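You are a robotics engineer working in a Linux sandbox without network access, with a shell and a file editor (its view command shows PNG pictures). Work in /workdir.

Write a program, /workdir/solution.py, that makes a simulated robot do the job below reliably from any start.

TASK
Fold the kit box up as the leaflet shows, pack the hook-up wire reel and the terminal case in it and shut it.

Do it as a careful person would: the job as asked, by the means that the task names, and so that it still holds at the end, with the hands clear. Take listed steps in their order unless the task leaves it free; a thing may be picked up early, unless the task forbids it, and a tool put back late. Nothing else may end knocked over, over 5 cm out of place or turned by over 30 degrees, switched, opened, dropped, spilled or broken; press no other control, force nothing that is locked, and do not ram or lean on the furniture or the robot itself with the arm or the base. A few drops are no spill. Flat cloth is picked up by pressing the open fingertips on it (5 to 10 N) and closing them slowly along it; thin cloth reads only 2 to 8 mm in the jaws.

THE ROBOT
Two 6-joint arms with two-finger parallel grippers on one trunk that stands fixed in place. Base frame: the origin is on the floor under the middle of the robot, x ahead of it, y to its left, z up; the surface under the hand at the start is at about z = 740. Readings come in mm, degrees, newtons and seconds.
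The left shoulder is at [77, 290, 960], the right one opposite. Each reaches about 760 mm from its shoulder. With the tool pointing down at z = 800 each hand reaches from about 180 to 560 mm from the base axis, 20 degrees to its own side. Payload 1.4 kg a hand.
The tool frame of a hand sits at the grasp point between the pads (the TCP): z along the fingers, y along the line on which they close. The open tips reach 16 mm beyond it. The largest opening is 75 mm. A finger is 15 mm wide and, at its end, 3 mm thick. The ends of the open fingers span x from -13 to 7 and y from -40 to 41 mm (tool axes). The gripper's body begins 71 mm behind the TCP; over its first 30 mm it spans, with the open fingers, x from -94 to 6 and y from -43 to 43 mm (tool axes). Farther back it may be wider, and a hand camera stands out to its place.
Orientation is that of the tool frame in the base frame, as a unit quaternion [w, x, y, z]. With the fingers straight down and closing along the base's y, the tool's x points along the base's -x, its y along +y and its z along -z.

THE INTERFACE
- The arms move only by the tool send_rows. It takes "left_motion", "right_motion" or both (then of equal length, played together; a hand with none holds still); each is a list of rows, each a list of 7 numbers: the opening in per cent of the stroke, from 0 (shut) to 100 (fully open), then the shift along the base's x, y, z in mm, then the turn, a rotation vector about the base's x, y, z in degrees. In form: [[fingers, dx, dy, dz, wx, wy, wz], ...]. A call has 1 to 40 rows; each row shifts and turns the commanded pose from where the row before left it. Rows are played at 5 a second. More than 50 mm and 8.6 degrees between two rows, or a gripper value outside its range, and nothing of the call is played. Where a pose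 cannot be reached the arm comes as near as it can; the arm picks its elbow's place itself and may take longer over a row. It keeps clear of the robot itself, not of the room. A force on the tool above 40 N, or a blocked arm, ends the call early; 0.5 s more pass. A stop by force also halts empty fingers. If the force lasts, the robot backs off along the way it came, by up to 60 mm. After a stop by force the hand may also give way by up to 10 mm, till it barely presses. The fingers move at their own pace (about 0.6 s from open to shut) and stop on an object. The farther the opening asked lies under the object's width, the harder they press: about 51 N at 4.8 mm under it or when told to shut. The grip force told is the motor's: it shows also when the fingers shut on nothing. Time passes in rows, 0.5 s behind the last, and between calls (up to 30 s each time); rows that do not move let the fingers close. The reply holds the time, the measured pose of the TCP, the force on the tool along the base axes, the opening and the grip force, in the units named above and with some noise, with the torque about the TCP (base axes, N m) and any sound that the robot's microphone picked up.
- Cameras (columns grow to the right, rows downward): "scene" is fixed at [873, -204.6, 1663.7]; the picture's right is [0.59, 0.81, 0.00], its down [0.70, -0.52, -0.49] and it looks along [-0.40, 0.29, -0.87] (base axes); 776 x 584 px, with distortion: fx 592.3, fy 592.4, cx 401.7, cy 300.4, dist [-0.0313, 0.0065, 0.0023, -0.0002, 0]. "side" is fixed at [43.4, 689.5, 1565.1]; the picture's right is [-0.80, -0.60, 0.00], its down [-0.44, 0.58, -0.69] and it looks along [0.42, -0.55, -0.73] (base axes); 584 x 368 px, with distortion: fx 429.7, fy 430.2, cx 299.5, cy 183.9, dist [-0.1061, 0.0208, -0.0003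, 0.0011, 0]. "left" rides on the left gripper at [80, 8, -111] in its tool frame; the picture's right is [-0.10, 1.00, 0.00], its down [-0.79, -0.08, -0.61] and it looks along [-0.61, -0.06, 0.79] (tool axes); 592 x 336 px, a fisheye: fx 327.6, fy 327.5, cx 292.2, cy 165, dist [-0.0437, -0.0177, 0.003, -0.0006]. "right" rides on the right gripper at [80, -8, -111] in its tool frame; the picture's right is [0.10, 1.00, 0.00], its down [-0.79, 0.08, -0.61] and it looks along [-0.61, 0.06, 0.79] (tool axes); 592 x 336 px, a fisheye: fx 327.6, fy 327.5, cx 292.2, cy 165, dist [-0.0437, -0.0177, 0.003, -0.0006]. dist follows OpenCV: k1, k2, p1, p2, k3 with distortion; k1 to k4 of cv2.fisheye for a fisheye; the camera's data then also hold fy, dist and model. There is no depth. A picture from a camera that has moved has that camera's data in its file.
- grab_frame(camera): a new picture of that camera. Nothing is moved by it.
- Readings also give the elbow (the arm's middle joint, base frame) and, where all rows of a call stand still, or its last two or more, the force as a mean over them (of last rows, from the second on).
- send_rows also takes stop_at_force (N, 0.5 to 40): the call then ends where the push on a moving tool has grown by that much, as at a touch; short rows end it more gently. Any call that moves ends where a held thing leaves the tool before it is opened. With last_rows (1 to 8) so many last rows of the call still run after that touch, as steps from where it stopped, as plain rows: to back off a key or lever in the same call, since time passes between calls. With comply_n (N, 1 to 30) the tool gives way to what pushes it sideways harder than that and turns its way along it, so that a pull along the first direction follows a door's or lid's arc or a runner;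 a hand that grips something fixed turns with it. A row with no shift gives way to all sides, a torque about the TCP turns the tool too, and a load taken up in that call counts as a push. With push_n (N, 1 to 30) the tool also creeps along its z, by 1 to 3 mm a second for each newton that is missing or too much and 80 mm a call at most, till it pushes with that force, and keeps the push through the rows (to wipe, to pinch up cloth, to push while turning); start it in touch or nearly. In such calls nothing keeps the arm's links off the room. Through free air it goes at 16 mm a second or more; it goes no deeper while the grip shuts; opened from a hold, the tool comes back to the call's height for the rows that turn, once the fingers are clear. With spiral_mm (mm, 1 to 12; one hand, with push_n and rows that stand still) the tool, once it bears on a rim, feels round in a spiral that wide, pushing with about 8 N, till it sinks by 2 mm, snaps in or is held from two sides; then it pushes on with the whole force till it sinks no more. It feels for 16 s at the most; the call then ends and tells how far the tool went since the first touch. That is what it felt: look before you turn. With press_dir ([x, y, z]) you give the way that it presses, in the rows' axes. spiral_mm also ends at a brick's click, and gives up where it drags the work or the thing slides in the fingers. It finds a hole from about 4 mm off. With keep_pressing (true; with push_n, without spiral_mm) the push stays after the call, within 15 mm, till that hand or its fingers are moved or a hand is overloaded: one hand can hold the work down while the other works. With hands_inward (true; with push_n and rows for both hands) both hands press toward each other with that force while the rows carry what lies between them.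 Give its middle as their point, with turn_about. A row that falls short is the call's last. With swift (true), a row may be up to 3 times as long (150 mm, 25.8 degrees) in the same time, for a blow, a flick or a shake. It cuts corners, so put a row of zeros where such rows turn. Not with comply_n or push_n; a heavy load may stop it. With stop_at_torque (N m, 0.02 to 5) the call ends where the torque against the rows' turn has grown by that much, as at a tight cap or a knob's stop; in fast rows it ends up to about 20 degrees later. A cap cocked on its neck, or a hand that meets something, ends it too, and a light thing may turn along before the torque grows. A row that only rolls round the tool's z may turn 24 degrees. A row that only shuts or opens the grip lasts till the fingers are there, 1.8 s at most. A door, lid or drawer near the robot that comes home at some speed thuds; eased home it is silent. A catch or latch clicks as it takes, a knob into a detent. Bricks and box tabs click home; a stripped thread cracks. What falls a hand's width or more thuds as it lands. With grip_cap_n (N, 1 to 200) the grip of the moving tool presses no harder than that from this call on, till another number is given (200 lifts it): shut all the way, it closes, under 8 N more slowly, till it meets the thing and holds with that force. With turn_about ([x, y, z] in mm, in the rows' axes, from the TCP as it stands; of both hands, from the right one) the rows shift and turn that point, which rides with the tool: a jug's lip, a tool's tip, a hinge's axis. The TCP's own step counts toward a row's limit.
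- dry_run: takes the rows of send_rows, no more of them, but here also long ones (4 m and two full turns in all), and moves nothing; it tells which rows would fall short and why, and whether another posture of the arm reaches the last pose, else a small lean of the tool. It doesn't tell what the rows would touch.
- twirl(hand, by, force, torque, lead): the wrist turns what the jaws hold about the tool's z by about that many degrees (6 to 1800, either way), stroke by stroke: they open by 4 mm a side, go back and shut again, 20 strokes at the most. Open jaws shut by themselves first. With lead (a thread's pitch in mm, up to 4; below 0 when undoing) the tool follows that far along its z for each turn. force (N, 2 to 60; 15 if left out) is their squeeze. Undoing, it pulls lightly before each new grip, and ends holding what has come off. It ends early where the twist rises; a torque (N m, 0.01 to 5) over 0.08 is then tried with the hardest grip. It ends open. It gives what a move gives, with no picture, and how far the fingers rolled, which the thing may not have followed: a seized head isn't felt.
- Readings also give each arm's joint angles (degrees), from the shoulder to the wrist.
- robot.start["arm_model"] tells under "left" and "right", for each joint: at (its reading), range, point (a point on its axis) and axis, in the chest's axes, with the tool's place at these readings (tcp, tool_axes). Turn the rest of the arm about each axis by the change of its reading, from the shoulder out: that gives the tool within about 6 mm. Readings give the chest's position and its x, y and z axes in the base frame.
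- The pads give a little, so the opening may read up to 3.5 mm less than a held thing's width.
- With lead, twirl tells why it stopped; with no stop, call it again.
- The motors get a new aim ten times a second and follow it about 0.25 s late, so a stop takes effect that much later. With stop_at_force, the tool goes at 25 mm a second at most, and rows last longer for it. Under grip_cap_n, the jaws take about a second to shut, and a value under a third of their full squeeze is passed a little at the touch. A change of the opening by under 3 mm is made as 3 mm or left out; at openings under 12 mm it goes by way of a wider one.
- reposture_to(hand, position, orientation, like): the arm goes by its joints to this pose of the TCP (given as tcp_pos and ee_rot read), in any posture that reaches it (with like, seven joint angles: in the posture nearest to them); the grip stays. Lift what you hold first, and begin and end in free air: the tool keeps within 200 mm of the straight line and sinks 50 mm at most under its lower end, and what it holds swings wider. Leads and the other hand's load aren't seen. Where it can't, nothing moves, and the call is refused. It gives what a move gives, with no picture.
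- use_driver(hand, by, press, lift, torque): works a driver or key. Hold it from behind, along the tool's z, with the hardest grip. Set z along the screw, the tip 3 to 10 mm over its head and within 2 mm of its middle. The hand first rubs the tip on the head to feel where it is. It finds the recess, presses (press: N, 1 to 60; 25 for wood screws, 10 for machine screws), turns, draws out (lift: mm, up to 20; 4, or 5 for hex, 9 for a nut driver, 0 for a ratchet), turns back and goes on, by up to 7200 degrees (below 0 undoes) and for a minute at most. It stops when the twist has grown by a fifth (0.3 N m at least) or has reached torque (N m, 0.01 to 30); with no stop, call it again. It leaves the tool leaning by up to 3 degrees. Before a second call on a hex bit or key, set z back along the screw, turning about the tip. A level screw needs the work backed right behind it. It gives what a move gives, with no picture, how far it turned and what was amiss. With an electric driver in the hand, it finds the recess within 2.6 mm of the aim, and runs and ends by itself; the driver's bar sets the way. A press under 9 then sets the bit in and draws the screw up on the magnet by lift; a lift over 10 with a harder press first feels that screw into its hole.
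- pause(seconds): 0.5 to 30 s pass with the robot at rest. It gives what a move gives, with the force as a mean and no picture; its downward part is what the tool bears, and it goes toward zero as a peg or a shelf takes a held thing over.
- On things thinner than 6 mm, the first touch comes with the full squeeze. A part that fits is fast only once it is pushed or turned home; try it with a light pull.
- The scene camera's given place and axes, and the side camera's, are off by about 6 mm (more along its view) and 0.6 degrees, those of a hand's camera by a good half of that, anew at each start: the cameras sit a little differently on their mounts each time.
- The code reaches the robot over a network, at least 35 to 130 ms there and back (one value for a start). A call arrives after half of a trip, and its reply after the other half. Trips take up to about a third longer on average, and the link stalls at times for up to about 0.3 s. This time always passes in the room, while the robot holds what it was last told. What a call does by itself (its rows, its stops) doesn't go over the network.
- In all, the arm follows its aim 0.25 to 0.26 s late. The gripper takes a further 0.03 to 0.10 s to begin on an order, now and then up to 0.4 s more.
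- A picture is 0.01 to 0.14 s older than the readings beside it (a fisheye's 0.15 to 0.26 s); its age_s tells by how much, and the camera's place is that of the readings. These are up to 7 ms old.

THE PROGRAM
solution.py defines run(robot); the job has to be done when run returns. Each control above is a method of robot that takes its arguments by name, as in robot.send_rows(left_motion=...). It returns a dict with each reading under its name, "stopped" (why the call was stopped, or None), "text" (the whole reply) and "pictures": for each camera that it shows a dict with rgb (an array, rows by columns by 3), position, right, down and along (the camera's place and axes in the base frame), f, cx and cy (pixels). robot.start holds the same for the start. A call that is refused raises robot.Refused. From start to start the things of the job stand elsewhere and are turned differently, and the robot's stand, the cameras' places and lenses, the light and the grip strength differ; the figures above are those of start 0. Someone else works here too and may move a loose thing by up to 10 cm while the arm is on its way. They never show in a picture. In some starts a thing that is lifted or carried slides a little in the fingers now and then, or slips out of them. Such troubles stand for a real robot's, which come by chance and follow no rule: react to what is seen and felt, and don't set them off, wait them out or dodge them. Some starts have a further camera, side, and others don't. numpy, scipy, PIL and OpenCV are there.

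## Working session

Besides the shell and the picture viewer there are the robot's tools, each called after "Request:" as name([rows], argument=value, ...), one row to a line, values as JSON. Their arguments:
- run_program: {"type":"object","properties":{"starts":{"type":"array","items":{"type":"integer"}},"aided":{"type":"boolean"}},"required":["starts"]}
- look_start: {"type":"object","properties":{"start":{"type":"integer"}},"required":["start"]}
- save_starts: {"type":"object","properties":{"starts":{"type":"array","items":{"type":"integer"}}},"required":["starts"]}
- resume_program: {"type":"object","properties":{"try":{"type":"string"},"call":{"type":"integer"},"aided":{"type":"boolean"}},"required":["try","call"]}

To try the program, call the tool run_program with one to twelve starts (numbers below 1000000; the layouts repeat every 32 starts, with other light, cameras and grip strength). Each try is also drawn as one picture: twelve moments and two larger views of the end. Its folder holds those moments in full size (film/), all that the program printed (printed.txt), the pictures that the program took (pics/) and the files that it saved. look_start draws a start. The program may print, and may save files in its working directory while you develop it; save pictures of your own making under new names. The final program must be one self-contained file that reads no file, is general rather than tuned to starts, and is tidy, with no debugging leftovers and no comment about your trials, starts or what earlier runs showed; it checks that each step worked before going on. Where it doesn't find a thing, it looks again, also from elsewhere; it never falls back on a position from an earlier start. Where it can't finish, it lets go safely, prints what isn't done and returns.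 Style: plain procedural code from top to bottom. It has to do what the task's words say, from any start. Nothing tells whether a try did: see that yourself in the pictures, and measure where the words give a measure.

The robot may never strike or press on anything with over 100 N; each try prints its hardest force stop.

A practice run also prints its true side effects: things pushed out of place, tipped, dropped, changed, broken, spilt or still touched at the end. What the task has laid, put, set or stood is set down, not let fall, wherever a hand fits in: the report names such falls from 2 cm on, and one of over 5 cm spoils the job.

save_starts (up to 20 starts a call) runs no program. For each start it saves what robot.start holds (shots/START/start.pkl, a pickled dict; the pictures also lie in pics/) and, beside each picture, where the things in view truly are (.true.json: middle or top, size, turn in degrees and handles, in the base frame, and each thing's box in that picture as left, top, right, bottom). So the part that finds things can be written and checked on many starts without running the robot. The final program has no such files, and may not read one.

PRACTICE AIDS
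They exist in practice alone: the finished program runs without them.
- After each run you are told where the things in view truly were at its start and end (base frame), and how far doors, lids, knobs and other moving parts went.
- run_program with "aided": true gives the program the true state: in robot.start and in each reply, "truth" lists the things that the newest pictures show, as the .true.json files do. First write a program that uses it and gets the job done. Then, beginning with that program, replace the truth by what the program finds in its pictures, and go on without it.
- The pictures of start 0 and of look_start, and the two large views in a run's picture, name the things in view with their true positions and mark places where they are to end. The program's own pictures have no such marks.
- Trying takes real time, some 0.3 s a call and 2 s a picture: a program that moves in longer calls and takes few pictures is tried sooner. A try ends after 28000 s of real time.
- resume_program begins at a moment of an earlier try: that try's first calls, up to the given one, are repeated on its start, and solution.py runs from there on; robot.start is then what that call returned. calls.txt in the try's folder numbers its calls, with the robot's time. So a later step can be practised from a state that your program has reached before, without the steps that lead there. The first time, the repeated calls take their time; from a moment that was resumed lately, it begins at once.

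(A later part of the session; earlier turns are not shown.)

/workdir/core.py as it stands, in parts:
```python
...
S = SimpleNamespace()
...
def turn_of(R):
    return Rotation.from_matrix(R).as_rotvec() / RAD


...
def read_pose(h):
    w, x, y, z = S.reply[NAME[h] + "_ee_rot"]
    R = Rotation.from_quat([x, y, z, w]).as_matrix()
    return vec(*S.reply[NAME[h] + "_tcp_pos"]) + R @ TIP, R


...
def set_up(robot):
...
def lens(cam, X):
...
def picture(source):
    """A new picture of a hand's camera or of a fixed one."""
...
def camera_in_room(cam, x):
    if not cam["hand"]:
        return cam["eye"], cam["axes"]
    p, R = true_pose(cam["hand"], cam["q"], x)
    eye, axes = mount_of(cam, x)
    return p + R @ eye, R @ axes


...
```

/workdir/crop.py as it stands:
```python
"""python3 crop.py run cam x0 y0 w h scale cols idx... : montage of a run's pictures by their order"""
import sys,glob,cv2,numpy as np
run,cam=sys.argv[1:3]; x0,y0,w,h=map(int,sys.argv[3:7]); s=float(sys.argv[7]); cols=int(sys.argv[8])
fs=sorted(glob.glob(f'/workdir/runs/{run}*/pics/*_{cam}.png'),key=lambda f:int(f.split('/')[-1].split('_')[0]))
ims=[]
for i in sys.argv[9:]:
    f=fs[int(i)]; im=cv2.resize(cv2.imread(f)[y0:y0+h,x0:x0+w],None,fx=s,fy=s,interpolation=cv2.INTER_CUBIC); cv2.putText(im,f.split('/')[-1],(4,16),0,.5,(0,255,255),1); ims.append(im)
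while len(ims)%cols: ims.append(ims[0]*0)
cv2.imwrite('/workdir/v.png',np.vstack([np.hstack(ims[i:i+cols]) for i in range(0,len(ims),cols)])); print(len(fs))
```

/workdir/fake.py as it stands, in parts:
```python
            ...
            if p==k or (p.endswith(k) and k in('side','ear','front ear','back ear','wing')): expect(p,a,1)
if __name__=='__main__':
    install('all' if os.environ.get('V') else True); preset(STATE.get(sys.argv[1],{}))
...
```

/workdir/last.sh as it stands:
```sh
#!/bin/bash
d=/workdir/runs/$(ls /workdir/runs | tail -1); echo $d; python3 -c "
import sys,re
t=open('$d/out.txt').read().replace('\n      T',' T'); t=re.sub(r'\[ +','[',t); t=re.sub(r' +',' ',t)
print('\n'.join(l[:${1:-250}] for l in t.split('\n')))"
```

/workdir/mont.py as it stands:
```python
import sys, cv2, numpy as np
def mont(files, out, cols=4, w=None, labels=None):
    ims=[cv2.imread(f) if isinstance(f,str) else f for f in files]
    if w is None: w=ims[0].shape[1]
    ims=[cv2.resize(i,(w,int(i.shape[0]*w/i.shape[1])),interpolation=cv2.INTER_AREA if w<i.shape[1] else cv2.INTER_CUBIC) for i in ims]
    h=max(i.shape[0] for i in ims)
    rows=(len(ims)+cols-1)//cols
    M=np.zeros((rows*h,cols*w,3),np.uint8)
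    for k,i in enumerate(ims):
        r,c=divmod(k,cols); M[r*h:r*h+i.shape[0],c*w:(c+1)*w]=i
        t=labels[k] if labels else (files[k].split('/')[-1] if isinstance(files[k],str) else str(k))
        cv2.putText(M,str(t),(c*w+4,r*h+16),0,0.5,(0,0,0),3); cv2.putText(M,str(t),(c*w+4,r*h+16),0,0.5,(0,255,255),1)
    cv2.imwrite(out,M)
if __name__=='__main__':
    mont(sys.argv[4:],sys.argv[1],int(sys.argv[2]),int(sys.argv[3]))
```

Request:
resume_program(try="040_start0", call=323, aided=true)

```text
start 0: the program ran to its end; ended at 617 s after 57 calls; force stops 0; side effects: none; picture: runs/050_start0/film.png
truly, at the start (base frame, mm): kit box middle [400.0, -46.0, 741.0], turned -103.0 degrees; hook-up wire reel middle [387.0, -248.0, 749.0], turned -128.0 degrees; kit box inside top [401.0, -46.0, 743.0], turned -103.0 degrees; terminal case middle [378.0, 189.0, 749.0], turned -97.0 degrees; kit box right front ear middle [287.0, -129.0, 741.0], turned to -0.0 degrees (shut 90.0, open 0.0); kit box left front ear middle [333.0, 77.0, 741.0], turned to -0.0 degrees (shut 90.0, open 0.0); kit box right side middle [377.0, -149.0, 741.0], turned to -0.0 degrees (shut 90.0, open 0.0); kit box front wall middle [311.0, -26.0, 741.0], turned to -0.0 degrees (shut 90.0, open 0.0); kit box wall top middle [284.0, -20.0, 741.0], turned to -0.0 degrees (shut 90.0, open 0.0); kit box inner wall middle [258.0, -14.0, 741.0], turned to 0.0 degrees (shut 90.0, open 0.0); kit box left side middle [423.0, 57.0, 741.0], turned to -0.0 degrees (shut 90.0, open 0.0); kit box right back ear middle [465.0, -169.0, 741.0], turned to 0.0 degrees (shut 90.0, open 0.0); kit box back wall middle [488.0, -66.0, 741.0], turned to -0.0 degrees (shut 90.0,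 open 0.0); kit box left back ear middle [511.0, 37.0, 741.0], turned to 0.0 degrees (shut 90.0, open 0.0); kit box right lid wing middle [554.0, -178.0, 741.0], turned to 0.0 degrees (shut 90.0, open 0.0); kit box lid middle [572.0, -84.0, 741.0], turned to -0.0 degrees (shut 90.0, open 0.0)
truly, at the end (base frame, mm): kit box middle [406.0, 6.0, 741.0], turned -114.0 degrees; hook-up wire reel middle [387.0, -248.0, 749.0], turned -128.0 degrees; kit box inside top [408.0, 5.0, 743.0], turned -114.0 degrees; terminal case middle [378.0, 189.0, 749.0], turned -97.0 degrees; kit box right side middle [374.0, -69.0, 766.0], turned to 89.8 degrees (shut 90.0, open 0.0); kit box wall top middle [348.0, 31.0, 790.0], turned to 90.4 degrees (shut 90.0, open 0.0); kit box left side middle [439.0, 80.0, 766.0], turned to 91.3 degrees (shut 90.0, open 0.0); kit box front wall middle [345.0, 33.0, 766.0], turned to 89.4 degrees (shut 90.0, open 0.0); kit box left lid wing middle [441.0, 71.0, 769.0], turned to 103.3 degrees (shut 90.0, open 0.0); kit box inner wall middle [352.0, 30.0, 766.0], turned to 88.8 degrees (shut 90.0, open 0.0); kit box right back ear middle [443.0, -70.0, 766.0], turned to 89.4 degrees (shut 90.0, open 0.0); kit box lid flap middle [356.0, 28.0, 763.0], turned to 84.2 degrees (shut 90.0, open 0.0); kit box lid middle [413.0, 3.0, 786.0], turned to 95.4 degrees (shut 90.0, open 0.0); kit box back wall middle [468.0, -21.0, 766.0], turned to 87.6 degrees (shut 90.0, open 0.0); kit box left back ear middle [486.0, 30.0, 765.0], turned to 89.5 degrees (shut 90.0, open 0.0); yellow patch lead middle [320.0, 658.0, 742.0]
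truly, parts that move: kit box right front ear turns from 90 (shut) to 0 (open) degrees: -0 at the start, -0 to 89.6 on the way, 89.6 at the end; kit box left front ear turns from 90 (shut) to 0 (open) degrees: -0 at the start, -0 to -0 on the way, -0 at the end; kit box right side turns from 90 (shut) to 0 (open) degrees: -0 at the start, -0 to 89.8 on the way, 89.8 at the end; kit box front wall turns from 90 (shut) to 0 (open) degrees: -0 at the start, -0 to 89.5 on the way, 89.4 at the end; kit box wall top turns from 90 (shut) to 0 (open) degrees: -0 at the start, -0 to 90.4 on the way, 90.4 at the end; kit box inner wall turns from 90 (shut) to 0 (open) degrees: 0 at the start, 0 to 89 on the way, 88.8 at the end; kit box left side turns from 90 (shut) to 0 (open) degrees: -0 at the start, -0 to 91.4 on the way, 91.3 at the end; kit box right back ear turns from 90 (shut) to 0 (open) degrees: 0 at the start, 0 to 90.7 on the way, 89.4 at the end
```

```bash
cd /workdir && ./last.sh 260 | tail -n +14
```

```text
[345] ready l: tip[-100.3 8.4 73.2] lag[-2.1 0.4 -1.5] F[-1.6 -0.1 -0.1] w0.0 r: tip[47.6 -11.8 57.3] lag[-3.5 -1.4 -3.9] F[0.1 -0.2 -0.4] w65.7 T 
[347] (108, 4.5) l: tip[-49.8 11.1 57.5] lag[4.9 3.1 1.5] F[-4. 1.4 1.1] w0.0 r: tip[51.9 -8.7 61.2] lag[-2.7 1.8 1.8] F[3. -2. 3.5] w57.4 T bw=83.6 lbe=89.3 lf=111.3 rbe=89.1 box=(407.0, 1.0, 741.0, -19.0, 0)
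[350] set l: tip[-92.7 9.6 66.6] lag[-0.5 1.6 0. ] F[2.6 0.4 -0.4] w0.0 r: tip[48.1 -9.3 58.7] lag[-4.7 1.2 -1.6] F[1.2 1.3 1.3] w62.0 T bw=84.9 l=69.1 lf=64.8 box=(406.0, 2.0, 741.0, -19.0, 0)
== checkpoint tuck_flap call 351 t=555.3 cpu=2 T 
[353] ready l: tip[-68.4 8.3 95.7] lag[-1.1 0.3 -2. ] F[-1.2 0.2 0.6] w0.0 r: tip[54.2 -8.9 58.7] lag[-4.7 0.9 -1.6] F[1.1 1.4 1.3] w62.0 T 
[355] (np.float64(74.8), np.float64(69.1), 2) l: tip[-60.1 7.7 86.8] lag[-0.1 -0.3 -0.9] F[-3.6 0.6 1.1] w0.0 r: tip[50.3 -11.8 55.7] lag[-3.6 -1.3 -2.6] F[3. -0. 0.4] w59.2 T bw=88.8 l=70.2 lf=72.4 box=(405.0, 2.0, 741.0, -19.0, 0)
[357] (90, np.float64(72.1), 3.8) l: tip[-56.6 8.5 78.6] lag[0.1 0.5 2.3] F[-5.6 1.8 3.8] w0.0 r: tip[52.1 -12.1 55.1] lag[-1.1 -1.6 -2.2] F[3.4 -1. 0.9] w59.2 T bw=85.5 l=76.1 lf=84.8 box=(405.0, 2.0, 741.0, -20.0, 0)
[359] (104, np.float64(72.1), 5.3) l: tip[-49.7 7.1 74.6] lag[1.5 -0.9 1.1] F[-5.8 1.4 0.7] w0.0 r: tip[53.3 -12. 56.1] lag[0.1 -1.5 -1.2] F[6.2 -1. 1. ] w59.5 T lf=104.9 box=(409.0, 4.0, 741.0, -22.0, 0)
[361] (104, np.float64(79.1), 5.3) l: tip[-52.4 7.9 58.5] lag[0.8 -0.1 0.1] F[-4.1 1.4 0.7] w0.0 r: tip[50.5 -10.5 52.7] lag[-1.4 -0. -2.1] F[4.8 -2.5 2.3] w59.2 T bw=86.5 l=82.9 lf=109.1 box=(408.0, 5.0, 741.0, -23.0, 0)
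[363] off l: tip[-80.7 8.1 62.6] lag[-0.9 0.1 1.1] F[1.6 0.2 -1.5] w0.0 r: tip[46.5 -17.9 43.4] lag[-3.5 -7.4 -10.4] F[0.6 0.1 1.8] w59.2 T bw=87.6 l=92.8 lf=86.8 box=(407.0, 5.0, 741.0, -24.0, 0)
[365] pressed l: tip[-80.9 8. 62.5] lag[-1.1 0. 1.1] F[0.6 0.1 -0.1] w0.0 r: tip[46.8 -17.5 44.4] lag[-0.4 -7. -4.7] F[0.1 -2.3 11.5] w56.4 T bw=88.5 l=94.6 lf=85.3 rbe=90.7 box=(406.0, 5.0, 741.0, -24.0, 0)
[367] front pressed l: tip[-52.7 9.1 50.1] lag[-4.7 1.1 -2.9] F[-0.8 -0.2 6.1] w0.0 r: tip[46.8 -17.4 44.4] lag[-0.4 -6.9 -4.7] F[1.5 -2.8 10.8] w56.1 T box=(406.0, 6.0, 741.0, -24.0, 0)
[369] front pressed l: tip[-52.5 8.3 50.4] lag[-4.5 0.3 -2.6] F[-1.6 -0.2 13.1] w0.0 r: tip[46.9 -17.4 44.4] lag[-0.3 -6.9 -4.7] F[-0.3 -2.5 10.5] w56.1 T 
[372] end l: tip[-52.3 8.4 50.3] lag[-4.3 0.4 -2.7] F[-0.2 -0.5 11.6] w0.0 r: tip[59.3 -12.2 51.2] lag[1.2 -1.7 -1.9] F[1.1 1.3 -0.3] w56.1 T 
[375] free l: tip[-48.2 8.1 146.2] lag[-0.2 0.1 3.2] F[0.1 0.1 -0.9] w0.0 r: tip[59.5 -12.3 141.5] lag[1.4 -1.8 -1.5] F[0. -0.6 -1.3] w56.1 T bw=87.6 l=95.4 lf=84.2 rbe=89.4 T 
== checkpoint tuck_face call 380 t=591.0 cpu=2
```

```bash
cd /workdir
python3 crop.py 050 scene 200 210 240 200 3 1 -1
```

```text
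25
```

View /workdir/v.png

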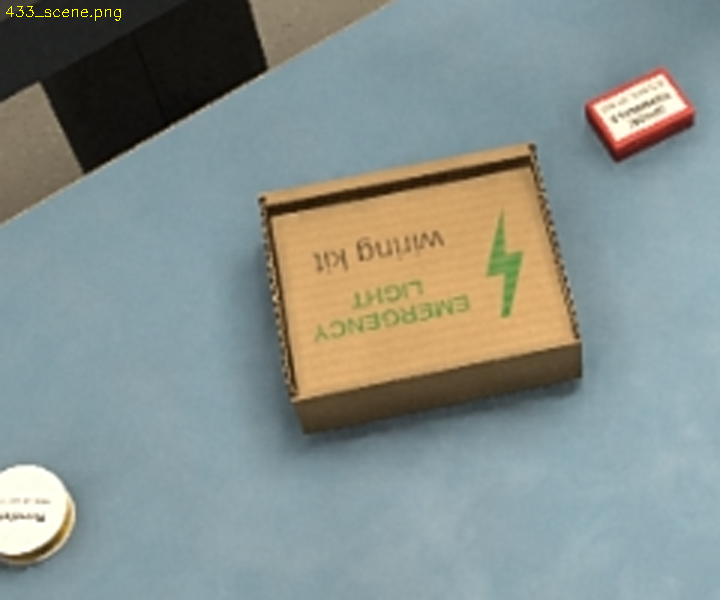

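```bash
cd /workdir && python3 mont.py v.png 4 480 $(for i in 1 2 3 4 5 6 7 8 9 10 11 12 13 14 15 16; do echo shots/$i/pics/000_scene.png; done); ls shots | wc -l; ls shots/*/pics/000_side.png | wc -l; cat poses.json | head -c 600
```

```text
32
32
{"0": [400.0, -46.0, -12.449996507806603], "1": [411.0, -123.0, -33.420759147284315], "2": [427.0, -41.0, 25.588513141316426], "3": [396.0, 21.0, 15.511092187727439], "4": [457.0, -38.0, -17.0], "5": [433.0, 45.0, -12.739646792482093], "6": [322.0, -133.0, -5.1064845723283785], "7": [488.0, -53.0, -24.8260550514431], "8": [358.0, -81.0, 5.1064845723283785], "9": [466.0, 83.0, -19.0], "10": [432.0, 89.0, 35.170944674398086], "11": [335.0, -8.0, -26.0], "12": [443.0, -77.0, 10.738897100905442], "13": [452.0, -3.0, 26.13100054493858], "14": [489.0, 126.0, 19.507204527196915], "15": [420.0, -47.0,
```

View /workdir/v.png

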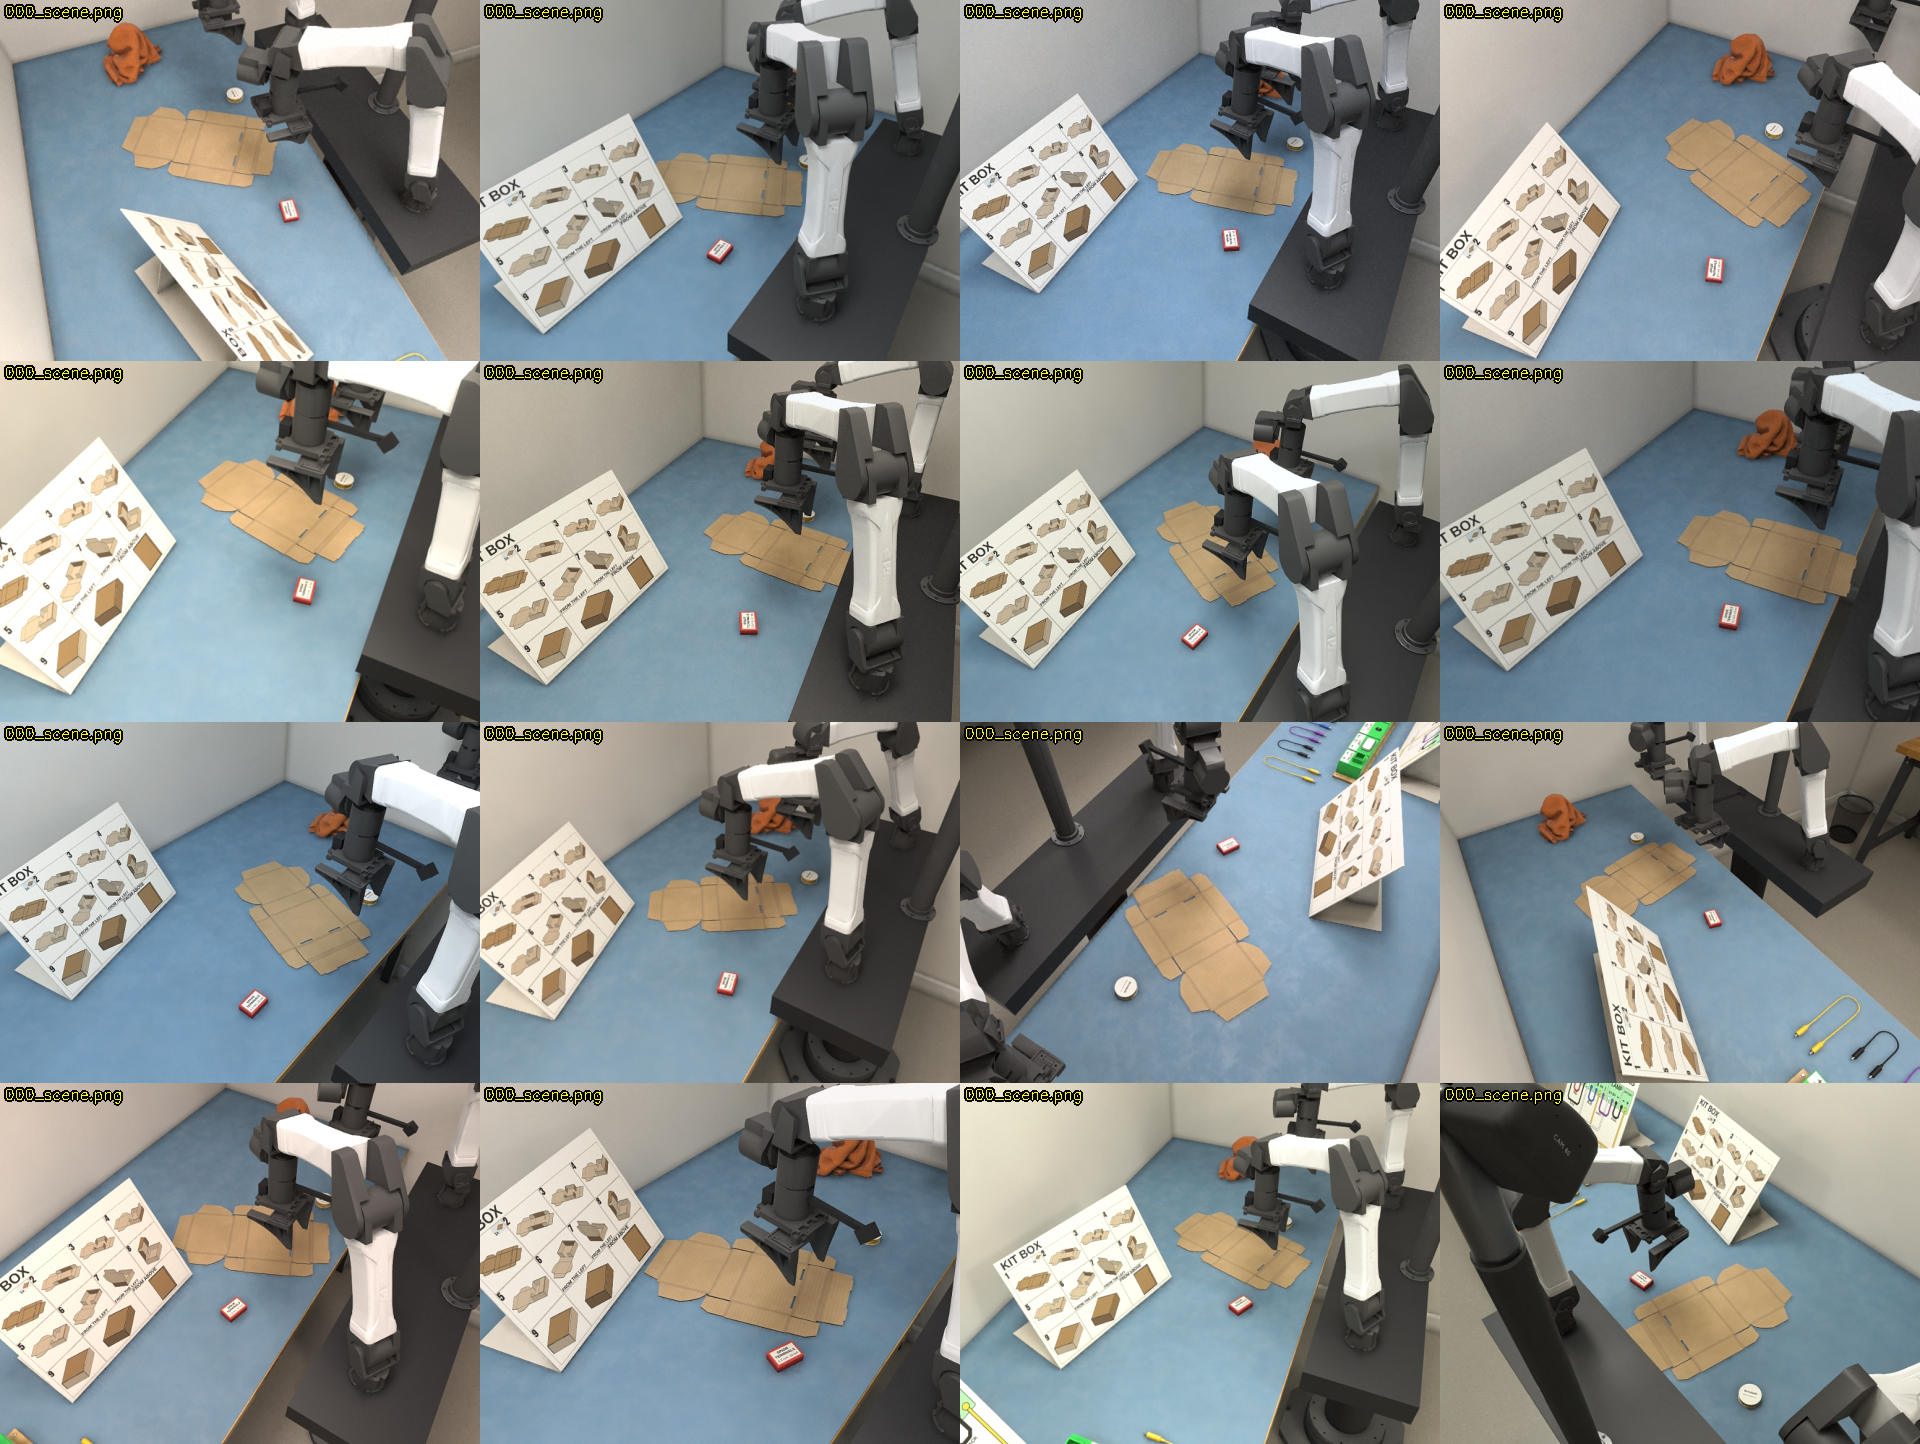

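```bash
cd /workdir && cat > shots.py <<'E'
import pickle,json,glob
from core import *
np.set_printoptions(precision=1,suppress=True,linewidth=200)
class Still:
    def __init__(s,n): s.start=pickle.load(open(f'/workdir/shots/{n}/start.pkl','rb'))
    def grab_frame(s,camera): return s.start
def load(n):
    set_up(Still(n)); T={}
    for f in glob.glob(f'/workdir/shots/{n}/pics/*.true.json'):
        for t in json.load(open(f))['things']: T[t['name']]=t
    return T
E
python3 - <<'E'
from shots import *
C={k:[] for k in('card','table','reel','label','red')}
for n in range(32):
    T=load(n); b=T['kit box']; r=T.get('hook-up wire reel',{}); c=T.get('terminal case',{})
    print(n,b['centre'][:2],b['yaw']+90,'reel',r.get('centre'),'case',c.get('centre'),c.get('yaw'),[ (k[:12],t.get('centre')) for k,t in T.items() if 'leaflet' in k or 'shirt' in k], list(S.robot.start['pictures']) if n<1 else '')
E
```

```text
0 [400.0, -46.0] -13.0 reel [387.0, -248.0, 749.0] case [378.0, 189.0, 749.0] -97.0 [] ['scene', 'right', 'left', 'side']
1 [411.0, -123.0] -34.0 reel [291.0, -289.0, 749.0] case [315.0, 158.0, 749.0] -100.0 [] 
2 [427.0, -41.0] 26.0 reel [312.0, -229.0, 749.0] case [331.0, 216.0, 749.0] -89.0 [] 
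3 [396.0, 21.0] 16.0 reel [307.0, -210.0, 749.0] case [303.0, 244.0, 749.0] -55.0 [] 
4 [457.0, -38.0] -17.0 reel [452.0, -239.0, 749.0] case [416.0, 273.0, 749.0] -70.0 [] 
5 [433.0, 45.0] -13.0 reel [353.0, -128.0, 749.0] case [318.0, 271.0, 749.0] -81.0 [] 
6 [322.0, -133.0] -5.0 reel [344.0, -319.0, 749.0] case [335.0, 183.0, 749.0] -63.0 [] 
7 [488.0, -53.0] -25.0 reel [367.0, -246.0, 749.0] case [396.0, 218.0, 749.0] -96.0 [] 
8 [358.0, -81.0] 5.0 reel [370.0, -334.0, 749.0] case [393.0, 171.0, 749.0] -74.0 [] 
9 [466.0, 83.0] -19.0 reel [391.0, -109.0, 749.0] case [397.0, 383.0, 749.0] -88.0 [('orange works', [659.0, -389.0, 776.0])] 
10 [432.0, 89.0] 35.0 reel [287.0, -124.0, 749.0] case [299.0, 383.0, 749.0] -73.0 [] 
11 [335.0, -8.0] -26.0 reel [314.0, -240.0, 749.0] case [296.0, 277.0, 749.0] -117.0 [('orange works', [559.0, -489.0, 776.0])] 
12 [443.0, -77.0] 11.0 reel [390.0, -268.0, 749.0] case [394.0, 233.0, 749.0] -106.0 [] 
13 [452.0, -3.0] 26.0 reel [389.0, -223.0, 749.0] case [405.0, 258.0, 749.0] -104.0 [] 
14 [489.0, 126.0] 20.0 reel [389.0, -149.0, 749.0] case [351.0, 279.0, 749.0] -111.0 [('orange works', [609.0, -439.0, 776.0])] 
15 [420.0, -47.0] -16.0 reel [369.0, -232.0, 749.0] case [379.0, 193.0, 749.0] -117.0 [] 
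16 [353.0, 162.0] -9.0 reel [313.0, -76.0, 749.0] case [327.0, 367.0, 749.0] -81.0 [('orange works', [559.0, -388.0, 776.0])] 
17 [465.0, -31.0] -20.0 reel [380.0, -242.0, 749.0] case [358.0, 195.0, 749.0] -75.0 [] 
18 [414.0, -38.0] -13.0 reel [304.0, -292.0, 749.0] case [326.0, 179.0, 749.0] -86.0 [] 
19 [436.0, -34.0] 9.0 reel [320.0, -275.0, 749.0] case [303.0, 196.0, 749.0] -104.0 [] 
20 [452.0, -39.0] 16.0 reel [367.0, -229.0, 749.0] case [364.0, 194.0, 749.0] -82.0 [] 
21 [377.0, -117.0] 34.0 reel [311.0, -328.0, 749.0] case [310.0, 181.0, 749.0] -100.0 [] 
22 [358.0, 83.0] -16.0 reel [303.0, -191.0, 749.0] case [343.0, 294.0, 749.0] -91.0 [] 
23 [440.0, -22.0] -27.0 reel [419.0, -236.0, 749.0] case [441.0, 265.0, 749.0] -66.0 [] 
24 [358.0, 115.0] -17.0 reel [303.0, -188.0, 749.0] case [301.0, 315.0, 749.0] -85.0 [] 
25 [444.0, 25.0] -25.0 reel [361.0, -179.0, 749.0] case [386.0, 272.0, 749.0] -109.0 [] 
26 [413.0, 110.0] 1.0 reel [328.0, -179.0, 749.0] case [303.0, 286.0, 749.0] -80.0 [] 
27 [397.0, -43.0] 40.0 reel [379.0, -276.0, 749.0] case [382.0, 205.0, 749.0] -96.0 [] 
28 [363.0, -56.0] -10.0 reel [360.0, -267.0, 749.0] case [391.0, 222.0, 749.0] -119.0 [] 
29 [343.0, 55.0] -25.0 reel [337.0, -143.0, 749.0] case [302.0, 286.0, 749.0] -77.0 [('orange works', [559.0, -438.0, 776.0])] 
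30 [344.0, 39.0] -32.0 reel [293.0, -147.0, 749.0] case [292.0, 307.0, 749.0] -122.0 [] 
31 [424.0, 14.0] -13.0 reel [290.0, -246.0, 749.0] case [311.0, 224.0, 749.0] -86.0 [] 
```

```bash
cd /workdir && cat > td.py <<'E'
from shots import *
def top(cam,z,x0=100,x1=900,y0=-550,y1=650,cell=2):
    X,Y=np.meshgrid(np.arange(x0,x1,cell),np.arange(y0,y1,cell),indexing='ij')
    eye,axes=camera_in_room(cam,S.x); L=(np.dstack([X,Y,np.full(X.shape,z)])-eye)@axes
    px=np.float32(lens(cam,L)); px[L[...,2]<0.35*np.linalg.norm(L,axis=2)]=-9
    return cv2.remap(cam['rgb'],px,None,cv2.INTER_LINEAR)[::-1,::-1]
if __name__=='__main__':
    import collections; N=collections.Counter(); ims=[]
    for n in range(32):
        T=load(n); N.update(k for k in T if 'kit box' not in k)
        im=np.ascontiguousarray(top(picture('side' if n%1==1 else 'scene'),741,cell=5)[...,::-1])
        for x in (300,400,500,600): cv2.line(im,(0,(900-x)//5),(240,(900-x)//5),(0,0,0) if x!=500 else (0,0,255),1)
        for y in (0,200,300,400): cv2.line(im,((650-y)//5,0),((650-y)//5,160),(0,0,0) if y!=300 else (0,0,255),1)
        cv2.putText(im,str(n),(210,14),0,.5,(0,255,255),1); ims.append(im)
    print(N); cv2.imwrite('v.png',np.vstack([np.hstack(ims[i:i+8]) for i in range(0,32,8)]))
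E
python3 td.py
```

```text
Counter({'hook-up wire reel': 32, 'terminal case': 32, 'orange workshop t-shirt': 5, 'yellow plug': 2, 'yellow patch lead': 2, 'black plug': 1})
```

View /workdir/v.png

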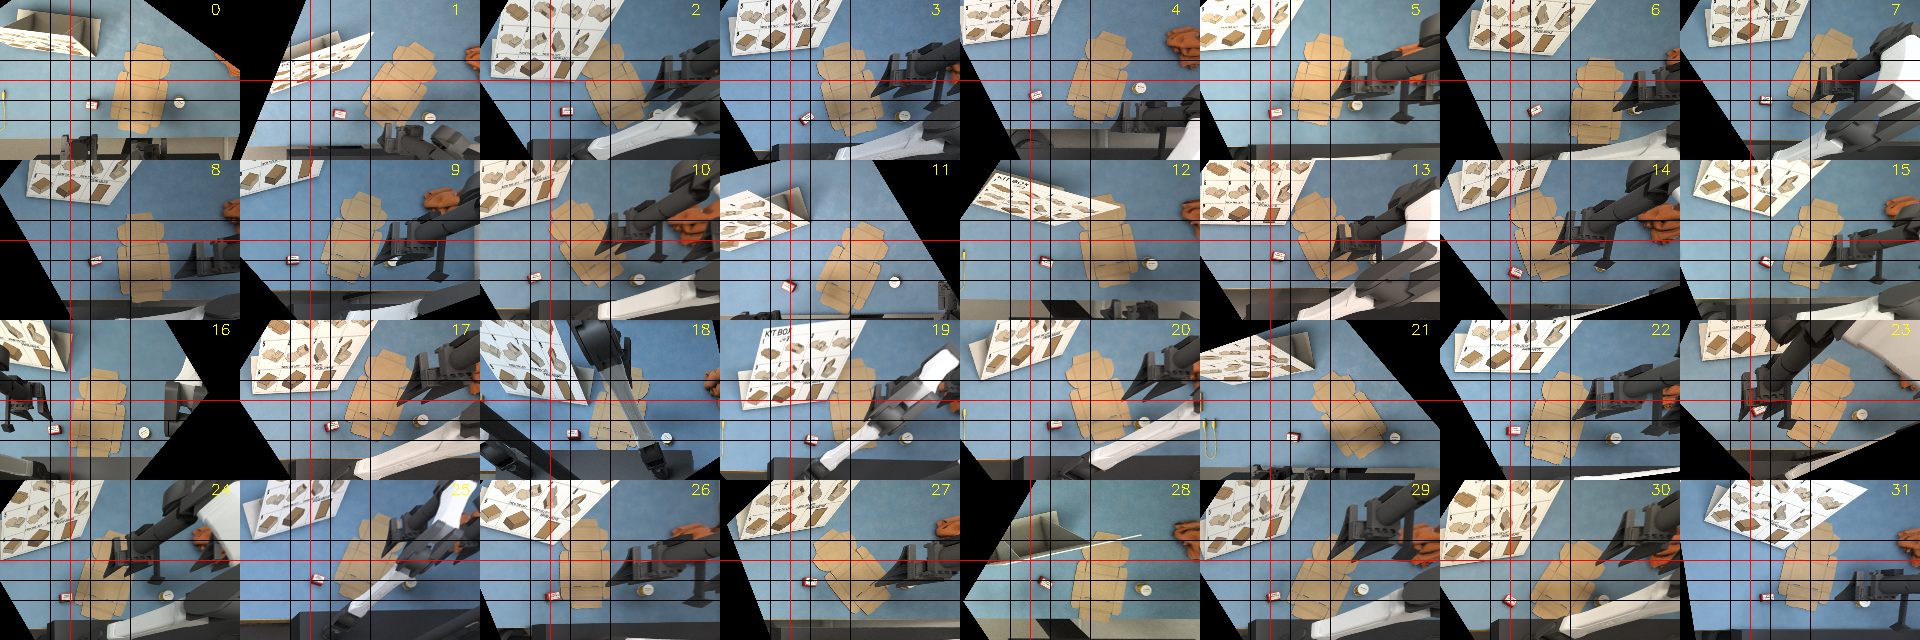

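```bash
cd /workdir && python3 mont.py v.png 2 776 shots/18/pics/000_scene.png shots/18/pics/000_side.png shots/18/pics/000_left.png shots/28/pics/000_scene.png
```

```text
(no output)
```

View /workdir/v.png

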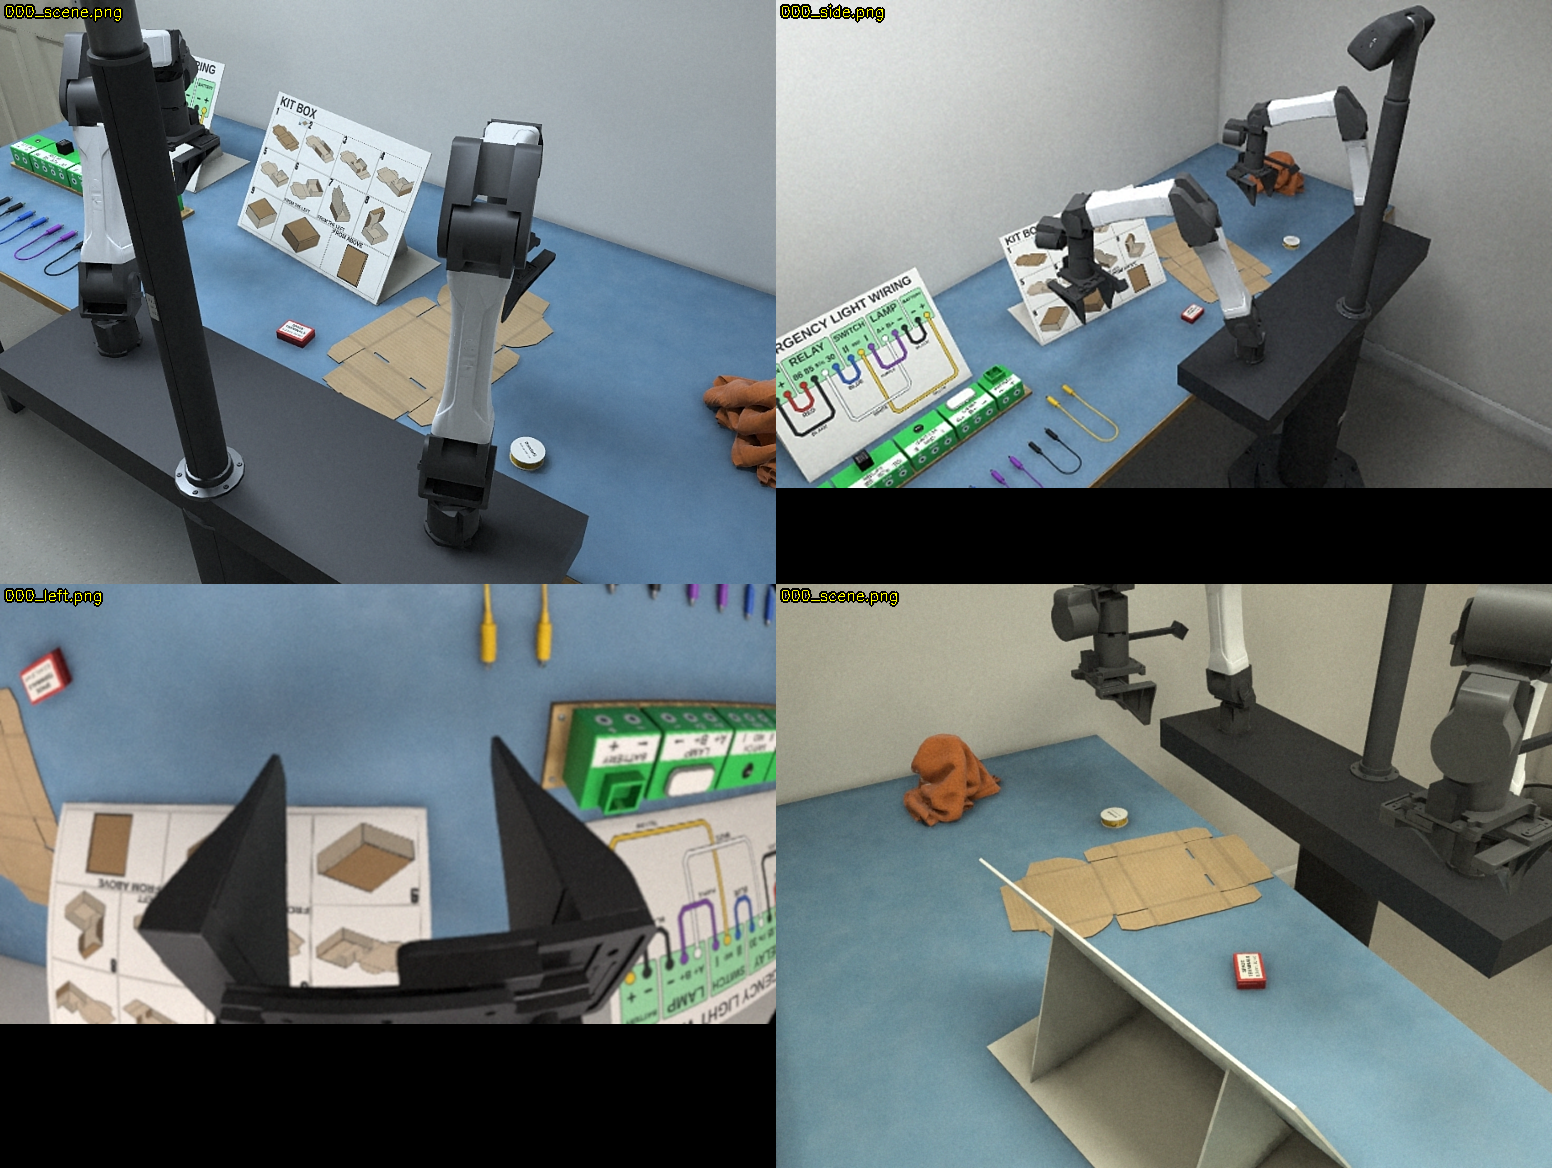

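```bash
cd /workdir && python3 - <<'E'
from shots import *
from scipy.optimize import least_squares
load(18); cam=picture('scene'); eye,axes=camera_in_room(cam,S.x)
def model(p):
    x,y,a,L,H,t=p; d=vec(-sin(a),cos(a),0); n=vec(cos(a),sin(a),0); c=vec(x,y,741); up=H*(n*sin(t)+vec(0,0,cos(t)))
    return np.array([c+L*d,c,c+L*d+up,c+up])
obs=np.array([(237,225),(378,303),(279,92),(432,153)])
r=least_squares(lambda p:(lens(cam,(model(p)-eye)@axes)-obs).ravel(),[480,100,0,400,300,25]); print(r.x,r.fun); print(model(r.x))
r=least_squares(lambda p:lens(cam,(vec(*p,741)-eye)@axes)-(440,264),[600,100]); print(r.x)
for n in range(32):
    load(n); o=''
    for h in NAME:
        p,R=read_pose(h); o+=f' {p.round()} {turn_of(R@DOWN.T).round()}'
    print(n,o.replace('.','').replace('  ',' ').replace('  ',' '),list(S.robot.start['pictures']).count('side'))
E
```

```text
[475.4 105.5  -8.  410.9 292.9  30.7] [ 0.2 -0.1 -0.3  0.1 -0.2  0.2  0.3 -0.1]
[[532.4 512.4 741. ]
 [475.4 105.5 741. ]
 [680.4 491.6 992.9]
 [623.4  84.7 992.9]]
[647.3  74.4]
0  [310 121 937] [-1 -0 -0] [ 305 -135 937] [0 0 0] 1
1  [267 54 938] [-1 0 -0] [ 301 -254 1003] [0 0 0] 1
2  [261 72 975] [-0 0 -0] [ 358 -164 938] [0 0 0] 1
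3  [309 128 958] [ 1 0 -0] [ 308 -128 966] [ 0 -0 0] 1
4  [257 85 994] [ 0 1 -0] [ 259 -468 983] [-1 0 -0] 1
5  [ 319 236 1013] [ 0 -0 -0] [ 315 -110 938] [ 0 -0 0] 1
6  [269 40 967] [-1 0 -0] [ 297 -309 936] [ 0 -0 1] 1
7  [323 86 937] [-0 -0 0] [ 342 -196 936] [1 0 0] 1
8  [269 39 984] [-1 0 -0] [ 311 -248 937] [-0 -1 0] 1
9  [277 185 993] [-0 0 0] [ 297 -411 964] [-0 -0 -0] 1
10  [315 237 936] [-1 -0 -0] [270 -28 975] [0 0 0] 1
11  [ 251 103 1006] [-1 0 -0] [ 328 -522 940] [-1 -0 -0] 1
12  [315 107 938] [-1 -0 -0] [ 294 -158 992] [ 0 -0 0] 1
13  [317 104 936] [-1 0 -0] [ 294 -156 970] [1 0 0] 1
14  [349 244 937] [-1 -0 -0] [ 290 -415 934] [-0 1 -0] 1
15  [312 113 938] [-0 0 -0] [ 284 -174 1005] [ 1 -0 0] 1
16  [283 275 936] [-0 -0 0] [ 311 -366 933] [-1 1 -0] 1
17  [305 134 992] [-1 -0 -0] [ 301 -144 1006] [0 0 0] 1
18  [352 491 937] [ 1 -0 0] [ 353 -173 937] [0 0 0] 1
19  [264 77 968] [ 0 -1 -0] [ 350 -179 937] [1 0 0] 1
20  [308 133 976] [ 0 -1 -0] [ 339 -202 937] [ 1 -0 0] 1
21  [272 23 965] [ 1 -0 -0] [ 276 -188 1003] [ 1 -0 0] 1
22  [327 214 936] [-0 1 -0] [271 -40 936] [-0 -0 0] 1
23  [266 459 980] [0 0 0] [ 373 -200 936] [0 0 0] 1
24  [308 249 936] [ 0 -0 0] [324 -78 937] [1 0 0] 1
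25  [ 298 155 1005] [ 0 -0 -0] [ 308 -131 937] [ 1 -0 0] 1
26  [295 261 936] [-0 0 -0] [267 -60 936] [-0 -0 0] 1
27  [308 127 937] [-1 -0 -0] [ 286 -171 995] [ 1 -0 0] 1
28  [ 281 440 1000] [1 0 0] [ 322 -228 959] [ 1 -0 -0] 1
29  [ 308 252 1009] [ 0 -1 0] [ 289 -425 935] [-1 1 -0] 1
30  [287 172 997] [ 0 -0 -0] [269 -56 985] [-0 -0 0] 1
31  [296 159 992] [ 0 -0 -0] [ 347 -185 936] [0 0 0] 1
```

```bash
cd /workdir && python3 - <<'E'
from shots import *
C={k:[] for k in('card','table','reel','label','red')}
rng=np.random.default_rng(0)
for n in range(32):
    T=load(n); b=T['kit box']; r=T['hook-up wire reel']; c=T['terminal case']
    if n==16: print(T['orange workshop t-shirt'])
    B=rz(b['yaw']+90); o=vec(*b['centre']); Rc=rz(c['yaw'])
    P={'card':o+np.c_[rng.uniform(-120,220,200),rng.uniform(-60,60,200),np.ones(200)*2]@B.T,
       'table':o+np.c_[rng.uniform(-50,250,200),rng.uniform(-200,-150,200),np.zeros(200)]@B.T,
       'reel':vec(*r['centre'])+np.c_[rng.uniform(-14,14,(200,2)),np.full(200,9)],
       'label':vec(*c['centre'])+np.c_[rng.uniform(-12,12,(200,2)),np.full(200,9)]@Rc.T}
    for name in('scene','side',LEFT,RIGHT):
        cam=picture(name); eye,axes=camera_in_room(cam,S.x)
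        for k,p in P.items():
            L=(p-eye)@axes; px=lens(cam,L); ok=(L[:,2]>50)&np.all((px>0)&(px<vec(*cam['rgb'].shape[1::-1])-1),1)
            if ok.sum()<100: continue
            v=cam['soft'][px[ok,1].astype(int),px[ok,0].astype(int)]
            w=(v[:,0]-v[:,2])/(v[:,0]+v[:,2]+10)
            sel={'card':w>0.08,'table':(w<-0.05)&(v[:,2]>60),'reel':(abs(w)<0.12)&(v.min(1)>90),'label':(abs(w)<0.12)&(v.min(1)>90)}[k]
            if sel.mean()>0.5: m=np.median(v[sel],0); C[k].append([(m[0]-m[2])/(m[0]+m[2]+10),m[1]/m[0],m[1]/m[2],m.max(),isinstance(name,int)])
np.set_printoptions(precision=2)
for k,v in C.items():
    if v:
        v=np.array(v)
        for hand in (0,1): print(k,hand,(v[:,4]==hand).sum(),'warm',np.percentile(v[v[:,4]==hand,0],[0,10,50,90,100]),'g/r',np.percentile(v[v[:,4]==hand,1],[0,50,100]),'g/b',np.percentile(v[v[:,4]==hand,2],[0,50,100]),'max',np.percentile(v[v[:,4]==hand,3],[0,50,100]))
E
python3 - <<'E'
import sys; sys.path.insert(0,'/workdir')
from shots import *
ims=[]
for n in range(32):
    T=load(n)
    for name,h in (('terminal case',LEFT),('hook-up wire reel',RIGHT)):
        cam=picture(h); eye,axes=camera_in_room(cam,S.x); x,y=lens(cam,(vec(*T[name]['centre'])-eye)@axes).astype(int)
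        if 50<x<540 and 50<y<286: ims.append(cv2.resize(cam['rgb'][y-50:y+50,x-50:x+50,::-1],None,fx=1.6,fy=1.6,interpolation=cv2.INTER_CUBIC))
ims=ims[:36]; cv2.imwrite('/workdir/v.png',np.vstack([np.hstack(ims[i:i+9]) for i in range(0,len(ims)//9*9,9)]))
E
```

```text
{'name': 'orange workshop t-shirt', 'centre': [559.0, -388.0, 776.0], 'corners': [[459.0, -361.0, 746.0], [495.0, -488.0, 749.0], [644.0, -427.0, 750.0], [627.0, -281.0, 744.0]], 'top_z': 868.0, 'own_corners': [[564.0, -308.0, 742.0], [582.0, -384.0, 741.0], [461.0, -405.0, 741.0], [632.0, -328.0, 743.0]], 'lies_open': 0.17, 'neck': [507.0, -479.0, 742.0], 'box': [-29, 188, 61, 298]}
card 0 62 warm [0.13 0.19 0.23 0.27 0.3 ] g/r [0.78 0.84 0.94] g/b [1.21 1.36 1.47] max [148.65 186.25 254.55]
card 1 63 warm [0.11 0.18 0.23 0.28 0.31] g/r [0.74 0.84 1.  ] g/b [1.21 1.36 1.48] max [152.31 187.59 254.83]
table 0 51 warm [-0.25 -0.21 -0.16 -0.13 -0.1 ] g/r [1.15 1.25 1.37] g/b [0.81 0.89 0.95] max [100.58 145.95 204.1 ]
table 1 51 warm [-0.22 -0.21 -0.15 -0.11 -0.07] g/r [1.09 1.24 1.34] g/b [0.83 0.9  0.97] max [117.94 155.69 231.27]
reel 0 49 warm [-0.04 -0.    0.05  0.09  0.11] g/r [0.91 0.98 1.06] g/b [0.97 1.07 1.17] max [135.44 195.07 249.46]
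reel 1 39 warm [-0.05 -0.    0.06  0.1   0.11] g/r [0.9  0.97 1.07] g/b [0.96 1.09 1.15] max [150.36 205.35 254.75]
label 0 57 warm [-0.01  0.01  0.05  0.08  0.1 ] g/r [0.81 0.96 1.01] g/b [0.92 1.05 1.13] max [151.66 218.16 253.65]
label 1 40 warm [-0.08 -0.    0.03  0.07  0.09] g/r [0.93 0.98 1.16] g/b [0.93 1.04 1.12] max [132.87 222.78 254.49]
```

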